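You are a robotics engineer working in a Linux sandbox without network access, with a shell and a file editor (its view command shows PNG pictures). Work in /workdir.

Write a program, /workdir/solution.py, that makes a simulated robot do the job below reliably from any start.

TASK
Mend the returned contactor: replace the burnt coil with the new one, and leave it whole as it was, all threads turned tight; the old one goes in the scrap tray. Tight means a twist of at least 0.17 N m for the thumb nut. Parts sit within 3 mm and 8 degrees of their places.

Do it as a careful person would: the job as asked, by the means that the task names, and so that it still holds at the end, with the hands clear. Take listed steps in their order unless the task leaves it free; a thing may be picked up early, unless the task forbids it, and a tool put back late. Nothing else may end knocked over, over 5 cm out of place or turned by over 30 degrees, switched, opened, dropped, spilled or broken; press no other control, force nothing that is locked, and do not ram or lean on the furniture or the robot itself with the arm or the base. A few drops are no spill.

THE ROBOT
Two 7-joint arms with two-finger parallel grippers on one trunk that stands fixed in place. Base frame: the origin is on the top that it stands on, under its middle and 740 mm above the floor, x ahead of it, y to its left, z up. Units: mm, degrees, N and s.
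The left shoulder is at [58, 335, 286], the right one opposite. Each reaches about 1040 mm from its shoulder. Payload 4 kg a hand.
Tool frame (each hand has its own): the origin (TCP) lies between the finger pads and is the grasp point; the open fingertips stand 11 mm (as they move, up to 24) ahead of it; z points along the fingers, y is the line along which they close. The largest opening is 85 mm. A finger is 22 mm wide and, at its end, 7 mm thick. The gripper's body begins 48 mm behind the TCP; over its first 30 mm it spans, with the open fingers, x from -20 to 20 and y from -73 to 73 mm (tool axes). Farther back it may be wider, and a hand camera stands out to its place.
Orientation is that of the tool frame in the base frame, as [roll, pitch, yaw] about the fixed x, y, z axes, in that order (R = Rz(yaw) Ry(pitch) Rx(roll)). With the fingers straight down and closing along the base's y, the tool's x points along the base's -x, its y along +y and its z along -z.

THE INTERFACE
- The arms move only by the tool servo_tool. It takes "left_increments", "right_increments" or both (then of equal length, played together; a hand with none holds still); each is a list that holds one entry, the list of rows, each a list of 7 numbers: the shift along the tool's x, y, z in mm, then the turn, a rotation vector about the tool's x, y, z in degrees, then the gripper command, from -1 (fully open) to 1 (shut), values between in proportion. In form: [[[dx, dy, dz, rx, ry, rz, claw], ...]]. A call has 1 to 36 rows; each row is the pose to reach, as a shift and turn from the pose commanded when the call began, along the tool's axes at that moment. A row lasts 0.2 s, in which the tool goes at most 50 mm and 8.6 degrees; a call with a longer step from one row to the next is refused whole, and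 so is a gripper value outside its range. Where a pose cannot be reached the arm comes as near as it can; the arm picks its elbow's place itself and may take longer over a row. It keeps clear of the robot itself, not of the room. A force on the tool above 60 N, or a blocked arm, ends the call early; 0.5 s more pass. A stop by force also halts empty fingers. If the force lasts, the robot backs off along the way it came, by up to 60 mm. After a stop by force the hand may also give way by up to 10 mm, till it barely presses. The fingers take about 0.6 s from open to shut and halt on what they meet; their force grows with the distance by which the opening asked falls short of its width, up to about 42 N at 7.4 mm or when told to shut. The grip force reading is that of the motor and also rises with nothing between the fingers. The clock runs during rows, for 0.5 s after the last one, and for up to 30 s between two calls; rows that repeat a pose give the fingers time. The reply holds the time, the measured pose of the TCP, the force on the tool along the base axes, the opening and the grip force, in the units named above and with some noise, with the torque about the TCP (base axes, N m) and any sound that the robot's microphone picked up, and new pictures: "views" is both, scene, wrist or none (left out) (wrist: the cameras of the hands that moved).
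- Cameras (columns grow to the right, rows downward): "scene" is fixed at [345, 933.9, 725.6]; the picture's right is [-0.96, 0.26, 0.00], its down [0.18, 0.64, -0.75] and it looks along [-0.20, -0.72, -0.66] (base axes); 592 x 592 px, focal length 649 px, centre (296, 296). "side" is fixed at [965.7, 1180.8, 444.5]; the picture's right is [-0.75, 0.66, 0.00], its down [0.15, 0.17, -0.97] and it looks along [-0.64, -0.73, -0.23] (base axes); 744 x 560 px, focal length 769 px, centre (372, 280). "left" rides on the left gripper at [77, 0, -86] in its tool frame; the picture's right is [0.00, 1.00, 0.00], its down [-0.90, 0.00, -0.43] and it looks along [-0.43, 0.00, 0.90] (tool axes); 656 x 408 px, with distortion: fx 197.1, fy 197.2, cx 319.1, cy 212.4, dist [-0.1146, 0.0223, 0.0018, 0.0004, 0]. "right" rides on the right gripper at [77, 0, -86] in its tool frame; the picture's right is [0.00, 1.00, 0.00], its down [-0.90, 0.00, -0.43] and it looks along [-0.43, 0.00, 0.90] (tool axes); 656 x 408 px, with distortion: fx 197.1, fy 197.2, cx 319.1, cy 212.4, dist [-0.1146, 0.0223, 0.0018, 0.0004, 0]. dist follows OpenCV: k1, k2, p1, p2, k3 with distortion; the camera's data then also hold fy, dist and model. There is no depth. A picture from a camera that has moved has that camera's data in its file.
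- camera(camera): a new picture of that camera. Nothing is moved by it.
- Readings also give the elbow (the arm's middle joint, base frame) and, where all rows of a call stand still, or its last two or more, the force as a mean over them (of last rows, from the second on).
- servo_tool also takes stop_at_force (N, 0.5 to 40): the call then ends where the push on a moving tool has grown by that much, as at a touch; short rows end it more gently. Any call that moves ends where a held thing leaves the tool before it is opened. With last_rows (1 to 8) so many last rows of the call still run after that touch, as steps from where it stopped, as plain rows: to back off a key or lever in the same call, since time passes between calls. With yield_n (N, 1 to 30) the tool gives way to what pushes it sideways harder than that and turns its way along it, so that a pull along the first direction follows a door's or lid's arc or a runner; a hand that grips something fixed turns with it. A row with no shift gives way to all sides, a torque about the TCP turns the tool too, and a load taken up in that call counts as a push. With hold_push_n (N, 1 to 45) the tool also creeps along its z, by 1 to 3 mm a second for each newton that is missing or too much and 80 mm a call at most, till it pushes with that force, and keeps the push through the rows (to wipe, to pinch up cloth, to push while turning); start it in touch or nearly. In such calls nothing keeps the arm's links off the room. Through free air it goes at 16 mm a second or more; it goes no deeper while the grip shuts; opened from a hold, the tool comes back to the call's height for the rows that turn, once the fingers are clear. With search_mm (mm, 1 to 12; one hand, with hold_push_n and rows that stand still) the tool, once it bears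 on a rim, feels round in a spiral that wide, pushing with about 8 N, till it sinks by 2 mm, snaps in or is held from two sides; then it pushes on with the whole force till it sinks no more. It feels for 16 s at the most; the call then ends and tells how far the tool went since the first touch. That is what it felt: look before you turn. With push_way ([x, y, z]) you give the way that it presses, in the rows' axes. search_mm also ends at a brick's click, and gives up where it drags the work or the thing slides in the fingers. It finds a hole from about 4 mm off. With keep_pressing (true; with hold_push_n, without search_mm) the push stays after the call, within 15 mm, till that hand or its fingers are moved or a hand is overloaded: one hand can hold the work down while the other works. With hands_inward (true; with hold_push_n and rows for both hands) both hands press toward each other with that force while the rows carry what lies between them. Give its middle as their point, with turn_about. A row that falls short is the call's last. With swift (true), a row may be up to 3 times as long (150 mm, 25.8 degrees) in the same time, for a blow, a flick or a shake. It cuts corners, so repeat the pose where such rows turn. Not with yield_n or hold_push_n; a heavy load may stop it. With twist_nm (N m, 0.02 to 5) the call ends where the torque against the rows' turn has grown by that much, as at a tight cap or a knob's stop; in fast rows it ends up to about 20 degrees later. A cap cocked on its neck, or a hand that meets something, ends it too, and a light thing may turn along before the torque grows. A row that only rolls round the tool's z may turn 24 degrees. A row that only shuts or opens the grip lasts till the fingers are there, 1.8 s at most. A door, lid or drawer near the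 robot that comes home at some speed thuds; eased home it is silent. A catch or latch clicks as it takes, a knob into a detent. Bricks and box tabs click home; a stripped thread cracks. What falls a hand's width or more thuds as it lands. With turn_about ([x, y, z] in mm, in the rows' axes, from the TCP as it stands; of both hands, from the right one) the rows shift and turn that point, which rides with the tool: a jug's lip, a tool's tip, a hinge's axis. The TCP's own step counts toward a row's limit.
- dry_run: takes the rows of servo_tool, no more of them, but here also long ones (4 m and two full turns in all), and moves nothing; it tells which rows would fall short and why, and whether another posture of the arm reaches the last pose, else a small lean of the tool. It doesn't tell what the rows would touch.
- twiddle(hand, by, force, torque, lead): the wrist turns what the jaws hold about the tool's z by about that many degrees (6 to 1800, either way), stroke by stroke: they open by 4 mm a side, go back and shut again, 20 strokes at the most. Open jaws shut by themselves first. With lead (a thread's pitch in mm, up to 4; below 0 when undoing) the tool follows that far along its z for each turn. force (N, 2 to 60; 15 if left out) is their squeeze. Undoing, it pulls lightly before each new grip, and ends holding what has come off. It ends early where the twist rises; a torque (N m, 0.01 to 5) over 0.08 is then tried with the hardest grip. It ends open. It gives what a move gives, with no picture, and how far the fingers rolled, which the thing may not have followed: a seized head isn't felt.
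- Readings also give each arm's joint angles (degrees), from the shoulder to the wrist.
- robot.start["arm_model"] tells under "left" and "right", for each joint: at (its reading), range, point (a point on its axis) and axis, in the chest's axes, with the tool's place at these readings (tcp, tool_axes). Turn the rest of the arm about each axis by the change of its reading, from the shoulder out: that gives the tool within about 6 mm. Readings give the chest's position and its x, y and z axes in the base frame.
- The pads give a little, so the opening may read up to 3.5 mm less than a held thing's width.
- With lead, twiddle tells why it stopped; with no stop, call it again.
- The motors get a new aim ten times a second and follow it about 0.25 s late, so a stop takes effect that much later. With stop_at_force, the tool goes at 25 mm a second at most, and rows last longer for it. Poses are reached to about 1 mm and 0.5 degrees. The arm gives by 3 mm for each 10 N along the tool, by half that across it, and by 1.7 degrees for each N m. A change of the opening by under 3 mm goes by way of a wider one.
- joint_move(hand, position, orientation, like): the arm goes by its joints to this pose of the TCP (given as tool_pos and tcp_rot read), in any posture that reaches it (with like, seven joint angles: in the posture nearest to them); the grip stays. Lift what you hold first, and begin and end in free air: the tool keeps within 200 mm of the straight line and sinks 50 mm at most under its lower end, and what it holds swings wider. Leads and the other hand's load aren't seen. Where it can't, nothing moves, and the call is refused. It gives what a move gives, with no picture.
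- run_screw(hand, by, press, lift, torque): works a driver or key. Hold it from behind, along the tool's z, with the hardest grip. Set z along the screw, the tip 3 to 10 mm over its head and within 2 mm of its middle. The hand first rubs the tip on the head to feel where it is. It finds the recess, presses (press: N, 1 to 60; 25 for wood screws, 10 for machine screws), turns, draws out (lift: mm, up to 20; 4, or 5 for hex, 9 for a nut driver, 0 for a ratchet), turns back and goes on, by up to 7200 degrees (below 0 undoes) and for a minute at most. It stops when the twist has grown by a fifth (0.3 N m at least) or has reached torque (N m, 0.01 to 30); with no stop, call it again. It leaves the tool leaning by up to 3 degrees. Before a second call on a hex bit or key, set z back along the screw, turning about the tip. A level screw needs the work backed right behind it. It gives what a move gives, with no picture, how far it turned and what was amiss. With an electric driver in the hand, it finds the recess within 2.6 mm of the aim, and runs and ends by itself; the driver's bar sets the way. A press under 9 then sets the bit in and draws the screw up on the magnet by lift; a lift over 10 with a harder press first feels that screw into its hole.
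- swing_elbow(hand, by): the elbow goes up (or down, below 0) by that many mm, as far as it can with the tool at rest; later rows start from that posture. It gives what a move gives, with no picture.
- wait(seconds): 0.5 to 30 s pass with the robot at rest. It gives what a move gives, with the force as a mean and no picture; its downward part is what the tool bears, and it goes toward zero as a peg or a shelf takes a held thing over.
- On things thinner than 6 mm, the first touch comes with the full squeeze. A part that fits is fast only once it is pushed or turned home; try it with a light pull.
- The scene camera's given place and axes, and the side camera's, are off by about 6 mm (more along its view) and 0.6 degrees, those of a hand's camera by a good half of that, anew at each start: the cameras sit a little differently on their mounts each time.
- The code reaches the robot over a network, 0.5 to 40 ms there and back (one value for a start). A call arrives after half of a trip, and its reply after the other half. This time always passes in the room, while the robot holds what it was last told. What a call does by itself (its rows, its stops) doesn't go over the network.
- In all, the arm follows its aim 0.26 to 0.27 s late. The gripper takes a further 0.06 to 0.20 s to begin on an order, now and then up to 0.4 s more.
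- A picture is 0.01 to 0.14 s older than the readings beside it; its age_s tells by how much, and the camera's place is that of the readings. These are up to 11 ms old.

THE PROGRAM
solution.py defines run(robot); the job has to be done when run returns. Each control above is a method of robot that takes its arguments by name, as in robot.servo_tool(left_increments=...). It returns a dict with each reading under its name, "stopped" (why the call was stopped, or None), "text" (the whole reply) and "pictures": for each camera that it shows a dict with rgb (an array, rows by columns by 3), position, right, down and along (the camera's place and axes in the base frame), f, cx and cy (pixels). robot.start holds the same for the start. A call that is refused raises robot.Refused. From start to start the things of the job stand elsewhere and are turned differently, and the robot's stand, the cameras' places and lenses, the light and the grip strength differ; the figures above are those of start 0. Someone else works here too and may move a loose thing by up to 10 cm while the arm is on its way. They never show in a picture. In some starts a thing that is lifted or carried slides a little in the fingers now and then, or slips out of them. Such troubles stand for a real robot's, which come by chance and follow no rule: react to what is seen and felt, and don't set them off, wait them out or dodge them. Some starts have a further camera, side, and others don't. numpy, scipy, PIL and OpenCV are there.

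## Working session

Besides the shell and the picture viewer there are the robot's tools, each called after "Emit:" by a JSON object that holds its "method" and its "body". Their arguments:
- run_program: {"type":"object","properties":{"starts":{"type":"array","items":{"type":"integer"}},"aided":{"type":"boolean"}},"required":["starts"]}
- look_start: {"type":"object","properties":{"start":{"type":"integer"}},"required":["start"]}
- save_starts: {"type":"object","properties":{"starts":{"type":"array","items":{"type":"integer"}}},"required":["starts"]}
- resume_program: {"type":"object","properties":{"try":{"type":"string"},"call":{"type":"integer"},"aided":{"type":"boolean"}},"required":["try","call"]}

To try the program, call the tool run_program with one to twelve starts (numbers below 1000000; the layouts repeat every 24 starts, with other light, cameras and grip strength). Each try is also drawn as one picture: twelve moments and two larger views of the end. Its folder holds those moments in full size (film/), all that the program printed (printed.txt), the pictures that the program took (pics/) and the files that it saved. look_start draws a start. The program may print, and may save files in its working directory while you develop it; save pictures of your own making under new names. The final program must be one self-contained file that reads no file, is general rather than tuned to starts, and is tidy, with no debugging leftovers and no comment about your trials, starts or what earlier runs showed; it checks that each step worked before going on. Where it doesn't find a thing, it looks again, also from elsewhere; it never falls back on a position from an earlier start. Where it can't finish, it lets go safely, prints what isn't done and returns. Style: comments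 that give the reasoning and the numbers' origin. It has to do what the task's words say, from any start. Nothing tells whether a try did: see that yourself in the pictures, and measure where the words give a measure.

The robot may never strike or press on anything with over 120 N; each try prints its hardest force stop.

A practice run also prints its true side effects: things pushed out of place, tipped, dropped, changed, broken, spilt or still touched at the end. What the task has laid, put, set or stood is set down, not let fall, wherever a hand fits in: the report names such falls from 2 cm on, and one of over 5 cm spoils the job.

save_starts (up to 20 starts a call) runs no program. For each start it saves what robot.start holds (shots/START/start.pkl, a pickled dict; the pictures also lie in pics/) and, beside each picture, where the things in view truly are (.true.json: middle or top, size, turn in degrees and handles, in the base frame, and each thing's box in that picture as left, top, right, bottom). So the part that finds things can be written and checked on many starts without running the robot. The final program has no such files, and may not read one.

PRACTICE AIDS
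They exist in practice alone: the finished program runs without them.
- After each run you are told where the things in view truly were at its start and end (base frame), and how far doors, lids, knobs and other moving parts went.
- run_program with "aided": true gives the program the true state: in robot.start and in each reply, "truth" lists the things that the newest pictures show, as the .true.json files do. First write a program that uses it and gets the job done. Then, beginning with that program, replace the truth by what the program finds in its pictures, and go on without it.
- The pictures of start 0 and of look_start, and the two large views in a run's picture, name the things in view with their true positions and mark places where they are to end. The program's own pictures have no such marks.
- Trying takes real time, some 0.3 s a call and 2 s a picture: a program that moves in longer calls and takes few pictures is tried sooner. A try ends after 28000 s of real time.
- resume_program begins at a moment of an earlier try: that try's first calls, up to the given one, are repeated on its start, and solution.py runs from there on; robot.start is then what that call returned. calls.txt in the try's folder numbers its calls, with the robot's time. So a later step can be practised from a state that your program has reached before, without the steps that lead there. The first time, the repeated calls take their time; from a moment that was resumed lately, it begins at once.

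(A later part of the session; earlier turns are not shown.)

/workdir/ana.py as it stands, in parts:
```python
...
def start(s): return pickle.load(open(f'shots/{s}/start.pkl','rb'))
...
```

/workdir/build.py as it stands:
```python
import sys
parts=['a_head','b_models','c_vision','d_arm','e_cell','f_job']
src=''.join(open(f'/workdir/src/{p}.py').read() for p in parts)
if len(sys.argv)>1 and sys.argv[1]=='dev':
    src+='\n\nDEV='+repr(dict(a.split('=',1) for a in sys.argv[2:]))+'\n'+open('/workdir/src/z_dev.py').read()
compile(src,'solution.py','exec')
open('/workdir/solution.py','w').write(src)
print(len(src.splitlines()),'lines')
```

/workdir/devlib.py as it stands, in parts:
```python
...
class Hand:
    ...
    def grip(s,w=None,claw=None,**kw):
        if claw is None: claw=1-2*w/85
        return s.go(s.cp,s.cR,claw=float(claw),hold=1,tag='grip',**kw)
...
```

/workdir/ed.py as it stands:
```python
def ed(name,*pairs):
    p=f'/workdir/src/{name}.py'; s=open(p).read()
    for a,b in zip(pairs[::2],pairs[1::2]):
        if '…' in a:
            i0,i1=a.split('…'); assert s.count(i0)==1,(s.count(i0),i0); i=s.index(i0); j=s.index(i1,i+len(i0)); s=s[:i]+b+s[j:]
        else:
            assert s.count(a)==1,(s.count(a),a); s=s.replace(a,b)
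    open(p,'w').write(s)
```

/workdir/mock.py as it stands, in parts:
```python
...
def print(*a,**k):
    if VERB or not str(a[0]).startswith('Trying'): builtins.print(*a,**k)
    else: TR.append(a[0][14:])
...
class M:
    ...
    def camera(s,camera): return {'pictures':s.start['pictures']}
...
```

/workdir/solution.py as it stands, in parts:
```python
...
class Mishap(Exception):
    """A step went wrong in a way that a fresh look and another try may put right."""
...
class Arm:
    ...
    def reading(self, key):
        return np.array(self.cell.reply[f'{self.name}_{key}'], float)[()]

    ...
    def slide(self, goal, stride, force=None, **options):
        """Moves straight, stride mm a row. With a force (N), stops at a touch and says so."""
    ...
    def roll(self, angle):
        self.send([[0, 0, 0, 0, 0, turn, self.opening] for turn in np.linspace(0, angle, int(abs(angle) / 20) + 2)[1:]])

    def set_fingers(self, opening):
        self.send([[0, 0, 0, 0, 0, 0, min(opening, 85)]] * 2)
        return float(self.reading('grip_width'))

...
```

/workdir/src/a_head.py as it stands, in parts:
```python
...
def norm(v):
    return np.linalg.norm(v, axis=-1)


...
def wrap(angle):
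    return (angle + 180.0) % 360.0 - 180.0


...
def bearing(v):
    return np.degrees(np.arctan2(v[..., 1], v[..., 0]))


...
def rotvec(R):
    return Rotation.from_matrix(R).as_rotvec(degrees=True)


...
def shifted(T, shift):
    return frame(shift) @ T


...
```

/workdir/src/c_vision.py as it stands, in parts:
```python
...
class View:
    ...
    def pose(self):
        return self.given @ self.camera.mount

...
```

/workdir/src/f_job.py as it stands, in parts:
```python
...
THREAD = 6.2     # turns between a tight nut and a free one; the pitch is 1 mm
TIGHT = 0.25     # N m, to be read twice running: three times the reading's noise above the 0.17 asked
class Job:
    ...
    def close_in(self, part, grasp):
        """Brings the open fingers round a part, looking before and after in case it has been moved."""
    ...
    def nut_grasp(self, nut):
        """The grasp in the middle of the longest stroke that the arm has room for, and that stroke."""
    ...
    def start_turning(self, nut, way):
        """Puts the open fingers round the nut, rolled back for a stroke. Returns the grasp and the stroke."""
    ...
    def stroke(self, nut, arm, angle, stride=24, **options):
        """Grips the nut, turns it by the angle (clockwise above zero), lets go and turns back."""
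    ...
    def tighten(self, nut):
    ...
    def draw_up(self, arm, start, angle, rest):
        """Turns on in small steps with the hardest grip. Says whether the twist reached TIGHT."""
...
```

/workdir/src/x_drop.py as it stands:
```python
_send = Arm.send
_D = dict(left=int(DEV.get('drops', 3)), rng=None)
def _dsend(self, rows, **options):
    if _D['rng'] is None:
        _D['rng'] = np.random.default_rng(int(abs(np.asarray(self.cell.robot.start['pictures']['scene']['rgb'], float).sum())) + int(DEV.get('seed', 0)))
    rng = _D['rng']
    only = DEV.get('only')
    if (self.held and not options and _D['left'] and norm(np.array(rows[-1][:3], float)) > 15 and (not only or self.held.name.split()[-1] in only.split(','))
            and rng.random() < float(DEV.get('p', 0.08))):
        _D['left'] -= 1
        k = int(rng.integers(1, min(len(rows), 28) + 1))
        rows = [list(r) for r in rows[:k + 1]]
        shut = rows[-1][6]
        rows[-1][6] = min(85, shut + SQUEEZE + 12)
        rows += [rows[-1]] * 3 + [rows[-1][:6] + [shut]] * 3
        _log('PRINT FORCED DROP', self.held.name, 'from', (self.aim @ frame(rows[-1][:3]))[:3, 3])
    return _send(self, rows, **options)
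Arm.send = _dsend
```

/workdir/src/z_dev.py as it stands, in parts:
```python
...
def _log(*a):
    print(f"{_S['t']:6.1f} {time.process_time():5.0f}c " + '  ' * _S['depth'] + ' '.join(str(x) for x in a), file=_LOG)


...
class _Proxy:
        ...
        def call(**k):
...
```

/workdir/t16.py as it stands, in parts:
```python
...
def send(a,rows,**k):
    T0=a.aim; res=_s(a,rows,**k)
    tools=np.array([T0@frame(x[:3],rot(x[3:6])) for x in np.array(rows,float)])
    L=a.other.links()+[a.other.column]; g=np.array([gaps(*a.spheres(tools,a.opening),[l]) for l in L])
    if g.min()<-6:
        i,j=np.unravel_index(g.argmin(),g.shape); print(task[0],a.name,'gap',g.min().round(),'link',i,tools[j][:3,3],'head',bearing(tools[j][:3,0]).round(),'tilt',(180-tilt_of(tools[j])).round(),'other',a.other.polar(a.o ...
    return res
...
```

```bash
cd /workdir && cat > src/x_tight.py <<'EOF'
def _yaw(job, nut):
    arm = job.cell.worker
    r = job.cell.robot.camera(camera=arm.name)
    ns = [t for t in r['truth'] if t['name'] == 'thumb nut']
    n = min(ns, key=lambda t: norm(np.array(t['centre']) - nut.centre)) if ns else None
    h = [t for t in r['truth'] if t['name'] in ('contact head', 'magnet housing')]
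    return (n['yaw'] if n else None, h[0]['yaw'] if h else None)
def _undo(job, nut):
    cell = job.cell
    grasp, angle = job.nut_grasp(nut)
    job.close_in(nut, grasp)
    arm = grasp.arm
    best = []
    for k in range(7):
        best.append(arm.set_fingers(22)); arm.set_fingers(34)
        arm.send([[0, 0, 0, 0, 0, -7.5, 34]])
    k = int(np.argmin(best))
    arm.send([[0, 0, 0, 0, 0, 7.5 * (7 - k) * s, 34] for s in (0.33, 0.66, 1)])
    _log('PRINT widths', best, 'before', _yaw(job, nut), 'rest', np.mean([cell.call('wait', seconds=0.5)[arm.name + '_ft_torque'][2] for _ in range(10)]))
    arm.set_fingers(0)
    def go(step, until, most):
        for k in range(most):
            arm.send([[0, 0, 0, 0, 0, step, 0]])
            tw = np.mean([cell.call('wait', seconds=0.5)[arm.name + '_ft_torque'][2] for _ in range(4)])
            _log('PRINT', step, 'tool %.1f' % bearing(arm.pose[:3, 0]), 'T %.3f' % tw, 'w', arm.reading('grip_width'), _yaw(job, nut))
            if tw > until: break
    go(1.5, 0.3, 12)
    go(-2.5, 9, 20)
    go(2.5, 0.5, 30)
    go(-2.5, 9, 12)
    arm.set_fingers(40)
    arm.slide(shifted(arm.aim, 40 * Z), 12)
_t1 = Job.tasks
Job.tasks = lambda self: _t1(self)[:1] + [('undo', _undo, self, self.cell.nuts[0])]
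EOF
python3 build.py dev limit=2400 extra=x_tight.py; grep -h -A0 -E 'n=1 \[0. 0. 0. 0. 0. 3.\]' runs/0[23]*/log.txt | sed -E 's/.* T ([-0-9.]+) .*/\1/' | sort -n | tail -8 | tr '\n' ' '
```

```text
2441 lines
0.43 0.44 0.45 0.45 0.45 0.45 0.45 0.46 
```

Emit:
{"method": "run_program", "body": {"starts": [33,39], "aided": true}}

```text
start 33: the program ran to its end; ended at 487 s after 516 calls; force stops 0; side effects: none; picture: runs/033_start33/film.png
truly, at the start (base frame, mm): new coil middle [390.0, 566.0, 17.0], turned 53.0 degrees; contact head middle [364.0, 378.0, 79.0], turned -135.0 degrees; thumb nut middle [388.0, 402.0, 110.0], turned -135.0 degrees; thumb nut middle [340.0, 354.0, 110.0], turned -135.0 degrees; burnt coil middle [363.0, 379.0, 42.0], turned -135.0 degrees; scrap tray top [126.0, 114.0, 4.0], turned -130.0 degrees; coil change leaflet middle [522.0, 225.0, 133.0], turned -122.0 degrees; magnet housing middle [364.0, 378.0, 62.0], turned -135.0 degrees; repair jig middle [364.0, 378.0, 9.0], turned -135.0 degrees; yellow box middle [138.0, -74.0, 8.0], turned -134.0 degrees; scrap tray middle [126.0, 114.0, 15.0], turned -130.0 degrees; spare coil kit board middle [541.0, 593.0, 4.0], turned -133.0 degrees
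truly, at the end (base frame, mm): new coil middle [390.0, 566.0, 17.0], turned 53.0 degrees; contact head middle [364.0, 380.0, 79.0], turned -135.0 degrees; thumb nut middle [388.0, 403.0, 110.0], turned -135.0 degrees; thumb nut middle [340.0, 356.0, 110.0], turned -155.0 degrees; burnt coil middle [363.0, 381.0, 42.0], turned -135.0 degrees; scrap tray top [126.0, 114.0, 4.0], turned -130.0 degrees; magnet housing middle [364.0, 380.0, 62.0], turned -135.0 degrees; repair jig middle [364.0, 379.0, 9.0], turned -135.0 degrees; coil change leaflet middle [522.0, 225.0, 133.0], turned -122.0 degrees; spare coil kit board middle [541.0, 593.0, 4.0], turned -133.0 degrees; scrap tray middle [126.0, 114.0, 15.0], turned -130.0 degrees; yellow box middle [138.0, -74.0, 8.0], turned -134.0 degrees
The contactor is mended.

start 39: the simulator could not run this start; take another
```

```bash
cd /workdir && grep PRINT runs/033_start33/log.txt | sed -E 's/^ *[0-9.]+ +[0-9]+c +PRINT //' | paste - - | column -t -s$'\t' | cut -c1-200
```

```text
bash: column: command not found
```

```bash
cd /workdir && grep PRINT runs/033_start33/log.txt | sed -E 's/^ *[0-9.]+ +[0-9]+c +PRINT //' | paste - - | cut -c1-200
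```

```text
widths [25.1, 24.3, 23.6, 23.7, 24.4, 24.4, 24.8] before (-135.0, -135.0) rest 0.009	1.5 tool 16.7 T 0.052 w 23.6 (-137.0, -135.0)
1.5 tool 15.3 T 0.060 w 23.6 (-139.0, -135.0)	1.5 tool 13.5 T 0.065 w 23.6 (-140.0, -136.0)
1.5 tool 12.1 T 0.073 w 23.6 (-142.0, -136.0)	1.5 tool 10.7 T 0.062 w 23.6 (-143.0, -136.0)
1.5 tool 9.3 T 0.070 w 23.6 (-145.0, -136.0)	1.5 tool 7.6 T 0.105 w 23.6 (-147.0, -136.0)
1.5 tool 6.2 T 0.070 w 23.6 (-148.0, -136.0)	1.5 tool 4.8 T 0.090 w 23.6 (-149.0, -136.0)
1.5 tool 3.3 T 0.098 w 23.6 (-151.0, -136.0)	1.5 tool 1.5 T 0.128 w 23.6 (-153.0, -136.0)
1.5 tool 0.2 T 0.120 w 23.6 (-154.0, -136.0)	-2.5 tool 2.2 T -0.035 w 23.2 (-154.0, -136.0)
-2.5 tool 4.7 T -0.072 w 23.2 (-152.0, -135.0)	-2.5 tool 7.3 T -0.065 w 23.2 (-150.0, -135.0)
-2.5 tool 9.9 T -0.042 w 23.2 (-147.0, -135.0)	-2.5 tool 12.5 T -0.007 w 23.2 (-145.0, -135.0)
-2.5 tool 15.0 T -0.045 w 23.2 (-142.0, -135.0)	-2.5 tool 17.5 T -0.017 w 23.2 (-140.0, -135.0)
-2.5 tool 19.9 T -0.015 w 23.2 (-137.0, -135.0)	-2.5 tool 22.5 T -0.013 w 23.2 (-135.0, -135.0)
-2.5 tool 24.9 T -0.025 w 23.2 (-132.0, -135.0)	-2.5 tool 27.6 T 0.022 w 23.2 (-130.0, -135.0)
-2.5 tool 29.8 T -0.020 w 23.2 (-127.0, -135.0)	-2.5 tool 32.4 T -0.003 w 23.2 (-125.0, -135.0)
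-2.5 tool 34.9 T -0.025 w 23.2 (-122.0, -135.0)	-2.5 tool 37.4 T -0.015 w 23.2 (-120.0, -135.0)
-2.5 tool 40.1 T -0.005 w 23.2 (-117.0, -135.0)	-2.5 tool 42.3 T -0.015 w 23.2 (-115.0, -135.0)
-2.5 tool 45.0 T 0.005 w 23.2 (-112.0, -135.0)	-2.5 tool 47.4 T -0.002 w 23.2 (-110.0, -135.0)
-2.5 tool 50.0 T 0.005 w 23.2 (-107.0, -135.0)	2.5 tool 47.5 T 0.025 w 23.2 (-110.0, -135.0)
2.5 tool 45.1 T 0.018 w 23.2 (-112.0, -135.0)	2.5 tool 42.5 T 0.010 w 23.2 (-115.0, -135.0)
2.5 tool 39.9 T -0.013 w 23.2 (-117.0, -135.0)	2.5 tool 37.5 T 0.015 w 23.2 (-120.0, -135.0)
2.5 tool 34.9 T 0.015 w 23.2 (-122.0, -135.0)	2.5 tool 32.6 T 0.002 w 23.2 (-125.0, -135.0)
2.5 tool 30.0 T 0.018 w 23.2 (-127.0, -135.0)	2.5 tool 27.3 T 0.022 w 23.2 (-130.0, -135.0)
2.5 tool 24.8 T 0.013 w 23.2 (-132.0, -135.0)	2.5 tool 22.4 T 0.037 w 23.2 (-135.0, -135.0)
2.5 tool 19.9 T 0.035 w 23.2 (-137.0, -135.0)	2.5 tool 17.5 T 0.033 w 23.2 (-140.0, -135.0)
2.5 tool 15.1 T 0.070 w 23.2 (-142.0, -136.0)	2.5 tool 12.6 T 0.065 w 23.2 (-145.0, -136.0)
2.5 tool 10.2 T 0.090 w 23.2 (-147.0, -136.0)	2.5 tool 7.5 T 0.118 w 23.2 (-150.0, -136.0)
2.5 tool 5.0 T 0.103 w 23.2 (-152.0, -136.0)	2.5 tool 2.6 T 0.118 w 23.2 (-155.0, -136.0)
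2.5 tool 0.3 T 0.128 w 23.2 (-157.0, -136.0)	2.5 tool -2.3 T 0.180 w 23.2 (-159.0, -136.0)
2.5 tool -4.7 T 0.160 w 23.2 (-161.0, -136.0)	2.5 tool -7.1 T 0.185 w 23.2 (-163.0, -136.0)
2.5 tool -9.7 T 0.163 w 23.2 (-165.0, -136.0)	2.5 tool -12.3 T 0.230 w 23.9 (-167.0, -136.0)
2.5 tool -14.6 T 0.253 w 23.9 (-169.0, -136.0)	2.5 tool -17.3 T 0.270 w 23.9 (-171.0, -136.0)
2.5 tool -19.5 T 0.220 w 24.0 (-171.0, -136.0)	2.5 tool -22.3 T 0.195 w 24.0 (-172.0, -136.0)
2.5 tool -24.6 T 0.210 w 24.7 (-172.0, -136.0)	-2.5 tool -22.4 T -0.008 w 24.0 (-172.0, -136.0)
-2.5 tool -19.9 T -0.018 w 24.0 (-172.0, -136.0)	-2.5 tool -17.4 T 0.030 w 24.0 (-172.0, -136.0)
-2.5 tool -15.1 T -0.065 w 23.2 (-171.0, -135.0)	-2.5 tool -12.5 T -0.130 w 23.2 (-170.0, -135.0)
-2.5 tool -10.2 T -0.188 w 23.2 (-169.0, -135.0)	-2.5 tool -7.9 T -0.125 w 23.2 (-167.0, -135.0)
-2.5 tool -5.1 T -0.055 w 23.2 (-164.0, -135.0)	-2.5 tool -2.7 T -0.120 w 23.2 (-162.0, -135.0)
-2.5 tool 0.0 T -0.077 w 23.2 (-159.0, -135.0)	-2.5 tool 2.5 T -0.092 w 23.2 (-157.0, -135.0)
-2.5 tool 4.8 T -0.095 w 23.2 (-154.0, -135.0)	The contactor is mended.
```

```bash
cd /workdir && cat > src/x_tight2.py <<'EOF'
exec(open('/workdir/src/x_tight.py').read().split('def _undo')[0])
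def _again(job, nut):
    cell = job.cell
    y0 = _yaw(job, nut)
    grasp, angle = job.start_turning(nut, -1)
    arm = grasp.arm
    for k in range(2):
        job.stroke(nut, arm, -angle * (1 - 0.13 * k))
    arm.slide(shifted(arm.aim, 60 * Z), 12)
    job.tighten(nut)
    y1 = _yaw(job, nut)
    print('past the original by', wrap((y0[0] - y0[1]) - (y1[0] - y1[1])))
_t1 = Job.tasks
Job.tasks = lambda self: _t1(self)[:1] + [('undo', _again, self, n) for n in self.cell.nuts]
EOF
python3 build.py dev limit=2400 extra=x_tight2.py
```

```text
2441 lines
```

Emit:
{"method": "run_program", "body": {"starts": [25,28,31,38,41], "aided": true}}

```text
start 25: the program ran to its end; ended at 227 s after 113 calls; force stops 0; side effects: none; picture: runs/034_start25/film.png
truly, at the start (base frame, mm): new coil middle [480.0, 492.0, 17.0], turned -78.0 degrees; contact head middle [364.0, 378.0, 79.0], turned -135.0 degrees; thumb nut middle [388.0, 402.0, 110.0], turned -135.0 degrees; thumb nut middle [340.0, 354.0, 110.0], turned -135.0 degrees; burnt coil middle [363.0, 379.0, 42.0], turned -135.0 degrees; scrap tray top [130.0, 132.0, 4.0], turned -138.0 degrees; coil change leaflet middle [564.0, 235.0, 133.0], turned -141.0 degrees; magnet housing middle [364.0, 378.0, 62.0], turned -135.0 degrees; spare coil kit board middle [558.0, 639.0, 4.0], turned -131.0 degrees; scrap tray middle [130.0, 132.0, 15.0], turned -138.0 degrees; yellow box middle [138.0, -74.0, 8.0], turned -134.0 degrees; repair jig middle [364.0, 378.0, 9.0], turned -135.0 degrees
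truly, at the end (base frame, mm): new coil middle [480.0, 492.0, 17.0], turned -78.0 degrees; contact head middle [364.0, 378.0, 79.0], turned -136.0 degrees; thumb nut middle [389.0, 402.0, 110.0], turned -155.0 degrees; thumb nut middle [340.0, 354.0, 110.0], turned -158.0 degrees; burnt coil middle [363.0, 380.0, 42.0], turned -136.0 degrees; scrap tray top [130.0, 132.0, 4.0], turned -138.0 degrees; magnet housing middle [364.0, 378.0, 62.0], turned -136.0 degrees; repair jig middle [364.0, 378.0, 9.0], turned -135.0 degrees; coil change leaflet middle [564.0, 235.0, 133.0], turned -141.0 degrees; spare coil kit board middle [558.0, 639.0, 4.0], turned -131.0 degrees; yellow box middle [138.0, -74.0, 8.0], turned -134.0 degrees; scrap tray middle [130.0, 132.0, 15.0], turned -138.0 degrees
past the original by 22.0
past the original by 19.0
The contactor is mended.

start 28: the program ran to its end; ended at 228 s after 111 calls; force stops 0; side effects: none; picture: runs/034_start28/film.png
truly, at the start (base frame, mm): new coil middle [197.0, 409.0, 17.0], turned 98.0 degrees; contact head middle [140.0, 175.0, 79.0], turned -90.0 degrees; thumb nut middle [140.0, 209.0, 110.0], turned -90.0 degrees; thumb nut middle [140.0, 141.0, 110.0], turned -90.0 degrees; burnt coil middle [138.0, 175.0, 42.0], turned -90.0 degrees; scrap tray top [102.0, -177.0, 4.0], turned -88.0 degrees; coil change leaflet middle [444.0, 205.0, 133.0], turned -78.0 degrees; magnet housing middle [140.0, 175.0, 62.0], turned -90.0 degrees
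truly, at the end (base frame, mm): new coil middle [197.0, 409.0, 17.0], turned 98.0 degrees; contact head middle [140.0, 175.0, 79.0], turned -91.0 degrees; thumb nut middle [140.0, 209.0, 110.0], turned -107.0 degrees; thumb nut middle [140.0, 141.0, 110.0], turned -113.0 degrees; burnt coil middle [139.0, 175.0, 42.0], turned -91.0 degrees; scrap tray top [102.0, -177.0, 4.0], turned -88.0 degrees; magnet housing middle [140.0, 175.0, 62.0], turned -91.0 degrees; repair jig middle [140.0, 175.0, 9.0], turned -90.0 degrees; coil change leaflet middle [444.0, 205.0, 133.0], turned -78.0 degrees; spare coil kit board middle [53.0, 482.0, 4.0], turned -80.0 degrees; scrap tray middle [102.0, -177.0, 15.0], turned -88.0 degrees
past the original by 22.0
past the original by 16.0
The contactor is mended.

start 31: the program ran to its end; ended at 214 s after 107 calls; force stops 0; side effects: none; picture: runs/034_start31/film.png
truly, at the start (base frame, mm): new coil middle [700.0, 673.0, 17.0], turned 164.0 degrees; contact head middle [364.0, 378.0, 79.0], turned -135.0 degrees; thumb nut middle [388.0, 402.0, 110.0], turned -135.0 degrees; thumb nut middle [340.0, 354.0, 110.0], turned -135.0 degrees; burnt coil middle [363.0, 379.0, 42.0], turned -135.0 degrees; scrap tray top [123.0, 130.0, 4.0], turned -157.0 degrees; coil change leaflet middle [591.0, 209.0, 133.0], turned -120.0 degrees; yellow box middle [138.0, -74.0, 8.0], turned -134.0 degrees; scrap tray middle [123.0, 130.0, 15.0], turned -157.0 degrees; spare coil kit board middle [536.0, 595.0, 4.0], turned -114.0 degrees; magnet housing middle [364.0, 378.0, 62.0], turned -135.0 degrees; repair jig middle [364.0, 378.0, 9.0], turned -135.0 degrees
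truly, at the end (base frame, mm): new coil middle [700.0, 673.0, 17.0], turned 164.0 degrees; contact head middle [364.0, 378.0, 79.0], turned -136.0 degrees; thumb nut middle [388.0, 402.0, 110.0], turned -157.0 degrees; thumb nut middle [340.0, 354.0, 110.0], turned -156.0 degrees; burnt coil middle [363.0, 379.0, 42.0], turned -136.0 degrees; scrap tray top [123.0, 130.0, 4.0], turned -157.0 degrees; magnet housing middle [364.0, 378.0, 62.0], turned -136.0 degrees; repair jig middle [364.0, 378.0, 9.0], turned -135.0 degrees; coil change leaflet middle [591.0, 209.0, 133.0], turned -120.0 degrees; spare coil kit board middle [536.0, 595.0, 4.0], turned -114.0 degrees; yellow box middle [138.0, -74.0, 8.0], turned -134.0 degrees; scrap tray middle [123.0, 130.0, 15.0], turned -157.0 degrees
past the original by 20.0
past the original by 21.0
The contactor is mended.

start 38: the program ran to its end; ended at 223 s after 114 calls; force stops 0; side effects: none; picture: runs/034_start38/film.png
truly, at the start (base frame, mm): new coil middle [53.0, -121.0, 23.0], turned 75.0 degrees; contact head middle [110.0, 175.0, 79.0], turned 90.0 degrees; thumb nut middle [110.0, 141.0, 110.0], turned 90.0 degrees; thumb nut middle [110.0, 209.0, 110.0], turned 90.0 degrees; burnt coil middle [112.0, 175.0, 42.0], turned 90.0 degrees; scrap tray top [188.0, 475.0, 4.0], turned 58.0 degrees; scrap tray middle [188.0, 475.0, 15.0], turned 58.0 degrees; magnet housing middle [110.0, 175.0, 62.0], turned 90.0 degrees
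truly, at the end (base frame, mm): new coil middle [53.0, -121.0, 23.0], turned 75.0 degrees; contact head middle [110.0, 175.0, 79.0], turned 89.0 degrees; thumb nut middle [110.0, 141.0, 110.0], turned 70.0 degrees; thumb nut middle [110.0, 209.0, 110.0], turned 63.0 degrees; burnt coil middle [112.0, 174.0, 42.0], turned 89.0 degrees; scrap tray top [188.0, 475.0, 4.0], turned 58.0 degrees; magnet housing middle [110.0, 175.0, 62.0], turned 89.0 degrees; repair jig middle [110.0, 175.0, 9.0], turned 90.0 degrees; coil change leaflet middle [-191.0, 136.0, 133.0], turned 86.0 degrees; spare coil kit board middle [128.0, -124.0, 4.0], turned 75.0 degrees; yellow box middle [-50.0, 655.0, 8.0], turned 91.0 degrees; scrap tray middle [188.0, 475.0, 15.0], turned 58.0 degrees
past the original by 26.0
past the original by 19.0
The contactor is mended.

start 41: the program ran to its end; ended at 224 s after 109 calls; force stops 0; side effects: none; picture: runs/034_start41/film.png
truly, at the start (base frame, mm): new coil middle [508.0, 543.0, 25.0], turned 143.0 degrees; contact head middle [294.0, 378.0, 79.0], turned -135.0 degrees; thumb nut middle [318.0, 402.0, 110.0], turned -135.0 degrees; thumb nut middle [269.0, 354.0, 110.0], turned -135.0 degrees; burnt coil middle [292.0, 379.0, 42.0], turned -135.0 degrees; scrap tray top [57.0, 149.0, 4.0], turned -132.0 degrees; spare coil kit board middle [476.0, 587.0, 4.0], turned -132.0 degrees; coil change leaflet middle [503.0, 168.0, 133.0], turned -129.0 degrees; magnet housing middle [294.0, 378.0, 62.0], turned -135.0 degrees; repair jig middle [294.0, 378.0, 9.0], turned -135.0 degrees
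truly, at the end (base frame, mm): new coil middle [508.0, 543.0, 25.0], turned 143.0 degrees; contact head middle [294.0, 378.0, 79.0], turned -135.0 degrees; thumb nut middle [318.0, 402.0, 110.0], turned -155.0 degrees; thumb nut middle [270.0, 354.0, 110.0], turned -156.0 degrees; burnt coil middle [293.0, 380.0, 42.0], turned -135.0 degrees; scrap tray top [57.0, 149.0, 4.0], turned -132.0 degrees; magnet housing middle [294.0, 378.0, 62.0], turned -135.0 degrees; repair jig middle [294.0, 378.0, 9.0], turned -135.0 degrees; coil change leaflet middle [503.0, 168.0, 133.0], turned -129.0 degrees; spare coil kit board middle [476.0, 587.0, 4.0], turned -132.0 degrees; scrap tray middle [57.0, 149.0, 15.0], turned -132.0 degrees; yellow box middle [67.0, -74.0, 8.0], turned -134.0 degrees
past the original by 20.0
past the original by 20.0
The contactor is mended.
```

```bash
cd /workdir && for r in runs/034*; do echo "== $r"; awk '/> draw_up/{f=1; print prev} f{print} /< draw_up/{f=0} /PRINT/{print} {prev=$0}' $r/log.txt | sed -E 's/.*#.*n=([0-9]+).* T ([-0-9.]+) w ([0-9.]+) ([0-9.]+).*/\2(\3,\4)/; s/.*> draw_up.*, ([-0-9.]+)\)/[rest \1]/; s/.*< draw_up -> (\w+).*/\1|/; s/.*PRINT (.*)/\1@/' | tr '\n' ' ' | tr '@' '\n'; done
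```

```text
== runs/034_start25
-0.08(24.8,23.4) [rest 0.00] 0.04(24.8,34.0) 0.17(24.8,34.3) 0.16(24.8,34.5) 0.18(24.8,34.4) 0.19(24.8,34.1) 0.1(24.8,33.2) 0.08(24.3,32.8) 0.08(24.3,31.8) 0.03(23.4,30.6) 0.02(24.0,29.6) 0.14(23.1,29.5) 0.19(23.1,29.3) 0.25(22.9,28.4) 0.33(23.6,29.2) 0.3(23.6,29.5) True| past the original by 22.0
 -0.03(24.4,20.2) [rest 0.00] -0.01(24.4,33.4) 0.15(24.4,33.8) 0.16(24.4,32.9) 0.18(24.4,33.5) 0.28(24.4,33.3) 0.35(24.4,34.3) True| past the original by 19.0
 The contactor is mended.
 == runs/034_start28
-0.08(23.0,18.9) [rest 0.04] -0.06(23.0,35.1) 0.11(23.0,34.9) 0.14(23.0,34.7) 0.19(23.0,34.6) 0.2(23.0,34.7) 0.2(23.0,34.5) 0.25(23.0,34.7) 0.32(23.0,34.7) 0.36(23.0,34.2) True| past the original by 22.0
 -0.07(23.0,22.1) [rest -0.03] 0.03(23.0,35.1) 0.23(23.0,34.9) 0.12(23.0,35.4) 0.23(23.0,35.2) 0.32(23.0,35.1) True| past the original by 16.0
 The contactor is mended.
 == runs/034_start31
-0.11(23.1,17.5) [rest -0.03] 0.0(23.1,37.0) 0.13(23.1,36.1) 0.2(23.1,36.0) 0.14(23.1,35.9) 0.17(23.1,36.3) 0.2(23.1,36.4) 0.25(23.1,36.9) 0.29(23.1,36.5) True| past the original by 20.0
 -0.06(24.0,21.8) [rest 0.00] 0.02(24.0,36.4) 0.18(24.0,36.3) 0.18(24.0,37.2) 0.21(24.0,36.2) 0.23(24.0,36.5) 0.3(24.0,37.2) 0.34(24.0,36.9) True| past the original by 21.0
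 The contactor is mended.
 == runs/034_start38
-0.04(24.7,24.1) [rest 0.01] 0.01(24.7,41.5) 0.14(24.7,41.5) 0.13(24.7,41.5) 0.2(24.7,41.5) 0.23(24.7,41.3) 0.37(24.7,41.7) 0.26(24.7,41.7) 0.37(24.7,41.4) 0.49(24.7,42.2) True| past the original by 26.0
 -0.09(23.3,22.1) [rest 0.00] -0.04(23.3,42.0) 0.14(23.3,41.6) 0.17(23.3,41.4) 0.13(23.3,41.7) 0.23(23.3,41.6) 0.27(23.3,41.8) 0.26(23.3,41.4) True| past the original by 19.0
 The contactor is mended.
 == runs/034_start41
-0.03(24.9,25.2) [rest 0.00] 0.03(24.9,41.6) 0.14(24.9,41.8) 0.07(24.9,41.5) 0.23(24.9,41.6) 0.24(24.9,42.0) 0.35(24.9,41.7) 0.31(24.9,41.8) True| past the original by 20.0
 0.11(24.6,25.9) [rest -0.03] -0.02(24.6,42.2) 0.13(24.6,42.0) 0.17(24.6,41.9) 0.22(24.6,42.3) 0.19(24.6,41.7) 0.13(24.6,42.1) 0.34(24.6,42.4) 0.25(24.6,42.1) True| past the original by 20.0
 The contactor is mended.
 
```

```bash
cd /workdir && cat > e2.py <<'EOF'
from ed import ed
ed('f_job', """TIGHT = 0.25     # N m, to be read twice running: three times the reading's noise above the 0.17 asked
""", """TIGHT = 0.25     # N m: three times the reading's noise above the 0.17 asked
FIRM = 5         # a nut is turned on for so many small steps at that twist, as the twist eases when left alone
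""", """        rest, turned_by = arm.reading('ft_torque')[2], 0
        while turned_by < 360 * (THREAD + 4):
""", """        rest = np.mean([cell.call('wait', seconds=0.5)[f'{arm.name}_ft_torque'][2] for _ in range(4)])
        turned_by = firm = 0
        while turned_by < 360 * (THREAD + 4):
""", """            if self.draw_up(arm, start, angle, rest):
                break
            arm.set_fingers(grasp.opening)
            self.roll_to(arm, start)
        else:
            raise Mishap('a thumb nut does not get tight')
""", """            firm += self.draw_up(arm, start, angle, rest, FIRM - firm)
            if firm == FIRM:
                break
            arm.set_fingers(grasp.opening)
            self.roll_to(arm, start)
        if firm < 2:
            raise Mishap('a thumb nut does not get tight')
""", """    def draw_up(self, arm, start, angle, rest):…    @staticmethod
    def roll_to""", """    def draw_up(self, arm, start, angle, rest, wanted):
        \"\"\"Turns on in small steps with the hardest grip. Returns how many of them took a twist of TIGHT.

        The pads slip round the nut at about twice that, so it cannot be overdone.\"\"\"
        arm.set_fingers(0)
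        left, firm = angle - (rotvec(start[:3, :3].T @ arm.aim[:3, :3])[2] + 30) % 360 + 30, 0
        for _ in range(int(min(left, 60) / 3)):
            if firm < wanted:
                arm.send([[0, 0, 0, 0, 0, 3, 0]])
                firm += int(arm.reading('ft_torque')[2] - rest > TIGHT)
        return firm

""")
EOF
python3 e2.py; grep -n "def draw_up" -A16 src/f_job.py
cat > src/x_tight3.py <<'EOF'
exec(open('/workdir/src/x_tight2.py').read())
def _tw(job, nut):
    cell = job.cell
    y0 = _yaw(job, nut)
    grasp, angle = job.start_turning(nut, -1)
    arm = grasp.arm
    job.stroke(nut, arm, -angle)
    arm.roll(-angle / 2)
    out = []
    for tq in (0.17, 0.25, 0.4):
        r = cell.call('twiddle', hand=arm.name, by=400, torque=tq, force=15)
        arm.aim = arm.pose
        y1 = _yaw(job, nut)
        out.append(wrap((y0[0] - y0[1]) - (y1[0] - y1[1])))
        _log('PRINT', tq, {k: v for k, v in r.items() if not k.startswith(('left_', 'right_', 'chest', 'text', 'truth', 'pictures'))})
    print('twiddle', out)
    arm.slide(shifted(arm.aim, 60 * Z), 12)
Job.tasks = lambda self: _t1(self)[:1] + [('undo', _again, self, self.cell.nuts[0]), ('tw', _tw, self, self.cell.nuts[1])]
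EOF
python3 build.py dev limit=2400 extra=x_tight3.py
```

```text
674:    def draw_up(self, arm, start, angle, rest, wanted):
675-        """Turns on in small steps with the hardest grip. Returns how many of them took a twist of TIGHT.
676-
677-        The pads slip round the nut at about twice that, so it cannot be overdone."""
678-        arm.set_fingers(0)
679-        left, firm = angle - (rotvec(start[:3, :3].T @ arm.aim[:3, :3])[2] + 30) % 360 + 30, 0
680-        for _ in range(int(min(left, 60) / 3)):
681-            if firm < wanted:
682-                arm.send([[0, 0, 0, 0, 0, 3, 0]])
683-                firm += int(arm.reading('ft_torque')[2] - rest > TIGHT)
684-        return firm
685-
686-    @staticmethod
687-    def roll_to(arm, tool):
688-        """Turns back to the start of a stroke, the way it came."""
689-        turn = (rotvec(tool[:3, :3].T @ arm.aim[:3, :3])[2] + 30) % 360 - 30
690-        arm.send([[0, 0, 0, 0, 0, -t, arm.opening] for t in np.linspace(0, turn, 12)])
2444 lines
```

Emit:
{"method": "run_program", "body": {"starts": [25,28,41], "aided": true}}

```text
start 25: the program ran to its end; ended at 219 s after 95 calls; force stops 0; side effects: none; picture: runs/035_start25/film.png
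truly, at the start (base frame, mm): new coil middle [480.0, 492.0, 17.0], turned -78.0 degrees; contact head middle [364.0, 378.0, 79.0], turned -135.0 degrees; thumb nut middle [388.0, 402.0, 110.0], turned -135.0 degrees; thumb nut middle [340.0, 354.0, 110.0], turned -135.0 degrees; burnt coil middle [363.0, 379.0, 42.0], turned -135.0 degrees; scrap tray top [130.0, 132.0, 4.0], turned -138.0 degrees; coil change leaflet middle [564.0, 235.0, 133.0], turned -141.0 degrees; magnet housing middle [364.0, 378.0, 62.0], turned -135.0 degrees; spare coil kit board middle [558.0, 639.0, 4.0], turned -131.0 degrees; scrap tray middle [130.0, 132.0, 15.0], turned -138.0 degrees; yellow box middle [138.0, -74.0, 8.0], turned -134.0 degrees; repair jig middle [364.0, 378.0, 9.0], turned -135.0 degrees
truly, at the end (base frame, mm): new coil middle [480.0, 492.0, 17.0], turned -78.0 degrees; contact head middle [364.0, 378.0, 79.0], turned -134.0 degrees; thumb nut middle [388.0, 402.0, 110.0], turned -164.0 degrees; thumb nut middle [340.0, 354.0, 110.0], turned -162.0 degrees; burnt coil middle [363.0, 379.0, 42.0], turned -134.0 degrees; scrap tray top [130.0, 132.0, 4.0], turned -138.0 degrees; magnet housing middle [364.0, 378.0, 62.0], turned -134.0 degrees; repair jig middle [364.0, 378.0, 9.0], turned -135.0 degrees; coil change leaflet middle [564.0, 235.0, 133.0], turned -141.0 degrees; spare coil kit board middle [558.0, 639.0, 4.0], turned -131.0 degrees; yellow box middle [138.0, -74.0, 8.0], turned -134.0 degrees; scrap tray middle [130.0, 132.0, 15.0], turned -138.0 degrees
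past the original by 27.0
twiddle [11.0, 19.0, 30.0]
The contactor is mended.

start 28: the program ran to its end; ended at 237 s after 99 calls; force stops 0; side effects: none; picture: runs/035_start28/film.png
truly, at the start (base frame, mm): new coil middle [197.0, 409.0, 17.0], turned 98.0 degrees; contact head middle [140.0, 175.0, 79.0], turned -90.0 degrees; thumb nut middle [140.0, 209.0, 110.0], turned -90.0 degrees; thumb nut middle [140.0, 141.0, 110.0], turned -90.0 degrees; burnt coil middle [138.0, 175.0, 42.0], turned -90.0 degrees; scrap tray top [102.0, -177.0, 4.0], turned -88.0 degrees; coil change leaflet middle [444.0, 205.0, 133.0], turned -78.0 degrees; magnet housing middle [140.0, 175.0, 62.0], turned -90.0 degrees
truly, at the end (base frame, mm): new coil middle [197.0, 409.0, 17.0], turned 98.0 degrees; contact head middle [140.0, 175.0, 79.0], turned -89.0 degrees; thumb nut middle [140.0, 209.0, 110.0], turned -121.0 degrees; thumb nut middle [140.0, 141.0, 110.0], turned -117.0 degrees; burnt coil middle [139.0, 175.0, 42.0], turned -89.0 degrees; scrap tray top [102.0, -177.0, 4.0], turned -88.0 degrees; magnet housing middle [140.0, 175.0, 62.0], turned -89.0 degrees; repair jig middle [140.0, 175.0, 9.0], turned -90.0 degrees; coil change leaflet middle [444.0, 205.0, 133.0], turned -78.0 degrees; spare coil kit board middle [53.0, 482.0, 4.0], turned -80.0 degrees
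past the original by 27.0
twiddle [17.0, 23.0, 32.0]
The contactor is mended.

start 41: the program ran to its end; ended at 237 s after 104 calls; force stops 0; side effects: none; picture: runs/035_start41/film.png
truly, at the start (base frame, mm): new coil middle [508.0, 543.0, 25.0], turned 143.0 degrees; contact head middle [294.0, 378.0, 79.0], turned -135.0 degrees; thumb nut middle [318.0, 402.0, 110.0], turned -135.0 degrees; thumb nut middle [269.0, 354.0, 110.0], turned -135.0 degrees; burnt coil middle [292.0, 379.0, 42.0], turned -135.0 degrees; scrap tray top [57.0, 149.0, 4.0], turned -132.0 degrees; spare coil kit board middle [476.0, 587.0, 4.0], turned -132.0 degrees; coil change leaflet middle [503.0, 168.0, 133.0], turned -129.0 degrees; magnet housing middle [294.0, 378.0, 62.0], turned -135.0 degrees; repair jig middle [294.0, 378.0, 9.0], turned -135.0 degrees
truly, at the end (base frame, mm): new coil middle [508.0, 543.0, 25.0], turned 143.0 degrees; contact head middle [294.0, 378.0, 79.0], turned -134.0 degrees; thumb nut middle [317.0, 402.0, 110.0], turned -164.0 degrees; thumb nut middle [270.0, 354.0, 110.0], turned -160.0 degrees; burnt coil middle [292.0, 379.0, 42.0], turned -134.0 degrees; scrap tray top [57.0, 149.0, 4.0], turned -132.0 degrees; magnet housing middle [294.0, 378.0, 62.0], turned -134.0 degrees; repair jig middle [294.0, 378.0, 9.0], turned -135.0 degrees; coil change leaflet middle [503.0, 168.0, 133.0], turned -129.0 degrees; spare coil kit board middle [476.0, 587.0, 4.0], turned -132.0 degrees; scrap tray middle [57.0, 149.0, 15.0], turned -132.0 degrees; yellow box middle [67.0, -74.0, 8.0], turned -134.0 degrees
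past the original by 26.0
twiddle [12.0, 20.0, 30.0]
The contactor is mended.
```

```bash
cd /workdir && for r in runs/035*; do echo "== $r"; awk '/> draw_up/{f=1; print prev} f{print} /< draw_up/{f=0} /PRINT/{print} {prev=$0}' $r/log.txt | sed -E 's/.*#.*n=([0-9]+).* T ([-0-9.]+) w ([0-9.]+) ([0-9.]+).*/\2(\3)/; s/.*> draw_up.*, ([-0-9.]+), [0-9]\)/[rest \1]/; s/.*< draw_up -> (\w+).*/\1|/; s/.*PRINT (.*)/\1@/' | tr '\n' ' ' | tr '@' '\n' | cut -c1-420; done
```

```text
== runs/035_start25
-0.11(23.3) [rest -0.01] 0.0(23.3) 0.11(23.3) 0.12(23.3) 0.18(23.3) 0.24(23.3) 0.29(23.3) 0.36(23.3) 0.34(23.3) 0.37(23.3) 0.44(23.3) 5| past the original by 27.0
 0.17 {'stopped': 'the twist at the wrist rose to the torque asked for', 't': 189.4, 'fingers rolled': 220.0, 'strokes': 3}
 0.25 {'stopped': 'the twist at the wrist rose to the torque asked for', 't': 201.0, 'fingers rolled': 2.0, 'strokes': 2}
 0.4 {'stopped': 'the twist at the wrist rose to the torque asked for', 't': 212.7, 'fingers rolled': 2.0, 'strokes': 2}
 twiddle [11.0, 19.0, 30.0]
 The contactor is mended.
 
== runs/035_start28
-0.06(22.9) [rest 0.00] -0.04(22.9) 0.13(22.9) 0.17(22.9) 0.16(22.9) 0.2(22.9) 0.21(22.9) 0.27(22.9) 0.33(22.9) 0.4(22.9) 0.4(22.9) 0.43(22.9) 5| past the original by 27.0
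 0.17 {'stopped': 'the twist at the wrist rose to the torque asked for', 't': 208.8, 'fingers rolled': 169.0, 'strokes': 4}
 0.25 {'stopped': 'the twist at the wrist rose to the torque asked for', 't': 219.9, 'fingers rolled': 2.0, 'strokes': 2}
 0.4 {'stopped': 'the twist at the wrist rose to the torque asked for', 't': 231.5, 'fingers rolled': 2.0, 'strokes': 2}
 twiddle [17.0, 23.0, 32.0]
 The contactor is mended.
 
== runs/035_start41
-0.09(25.0) [rest -0.01] -0.05(25.0) 0.16(25.0) 0.08(25.0) 0.15(25.0) 0.23(25.0) 0.26(25.0) 0.21(25.0) 0.22(25.0) 0.18(25.0) 0.08(24.3) 0.07(24.3) -0.06(24.1) -0.04(23.6) 0.07(23.0) 0.3(23.0) 0.25(23.0) 0.33(23.0) 0.4(23.0) 5| past the original by 26.0
 0.17 {'stopped': 'the twist at the wrist rose to the torque asked for', 't': 206.2, 'fingers rolled': 234.0, 'strokes': 4}
 0.25 {'stopped': 'the twist at the wrist rose to the torque asked for', 't': 217.7, 'fingers rolled': 1.0, 'strokes': 2}
 0.4 {'stopped': 'the twist at the wrist rose to the torque asked for', 't': 229.4, 'fingers rolled': 2.0, 'strokes': 2}
 twiddle [12.0, 20.0, 30.0]
 The contactor is mended.
 
```

```bash
cd /workdir && python3 build.py dev limit=3600 extra=x_drop.py drops=3 p=0.08
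```

```text
2444 lines
```

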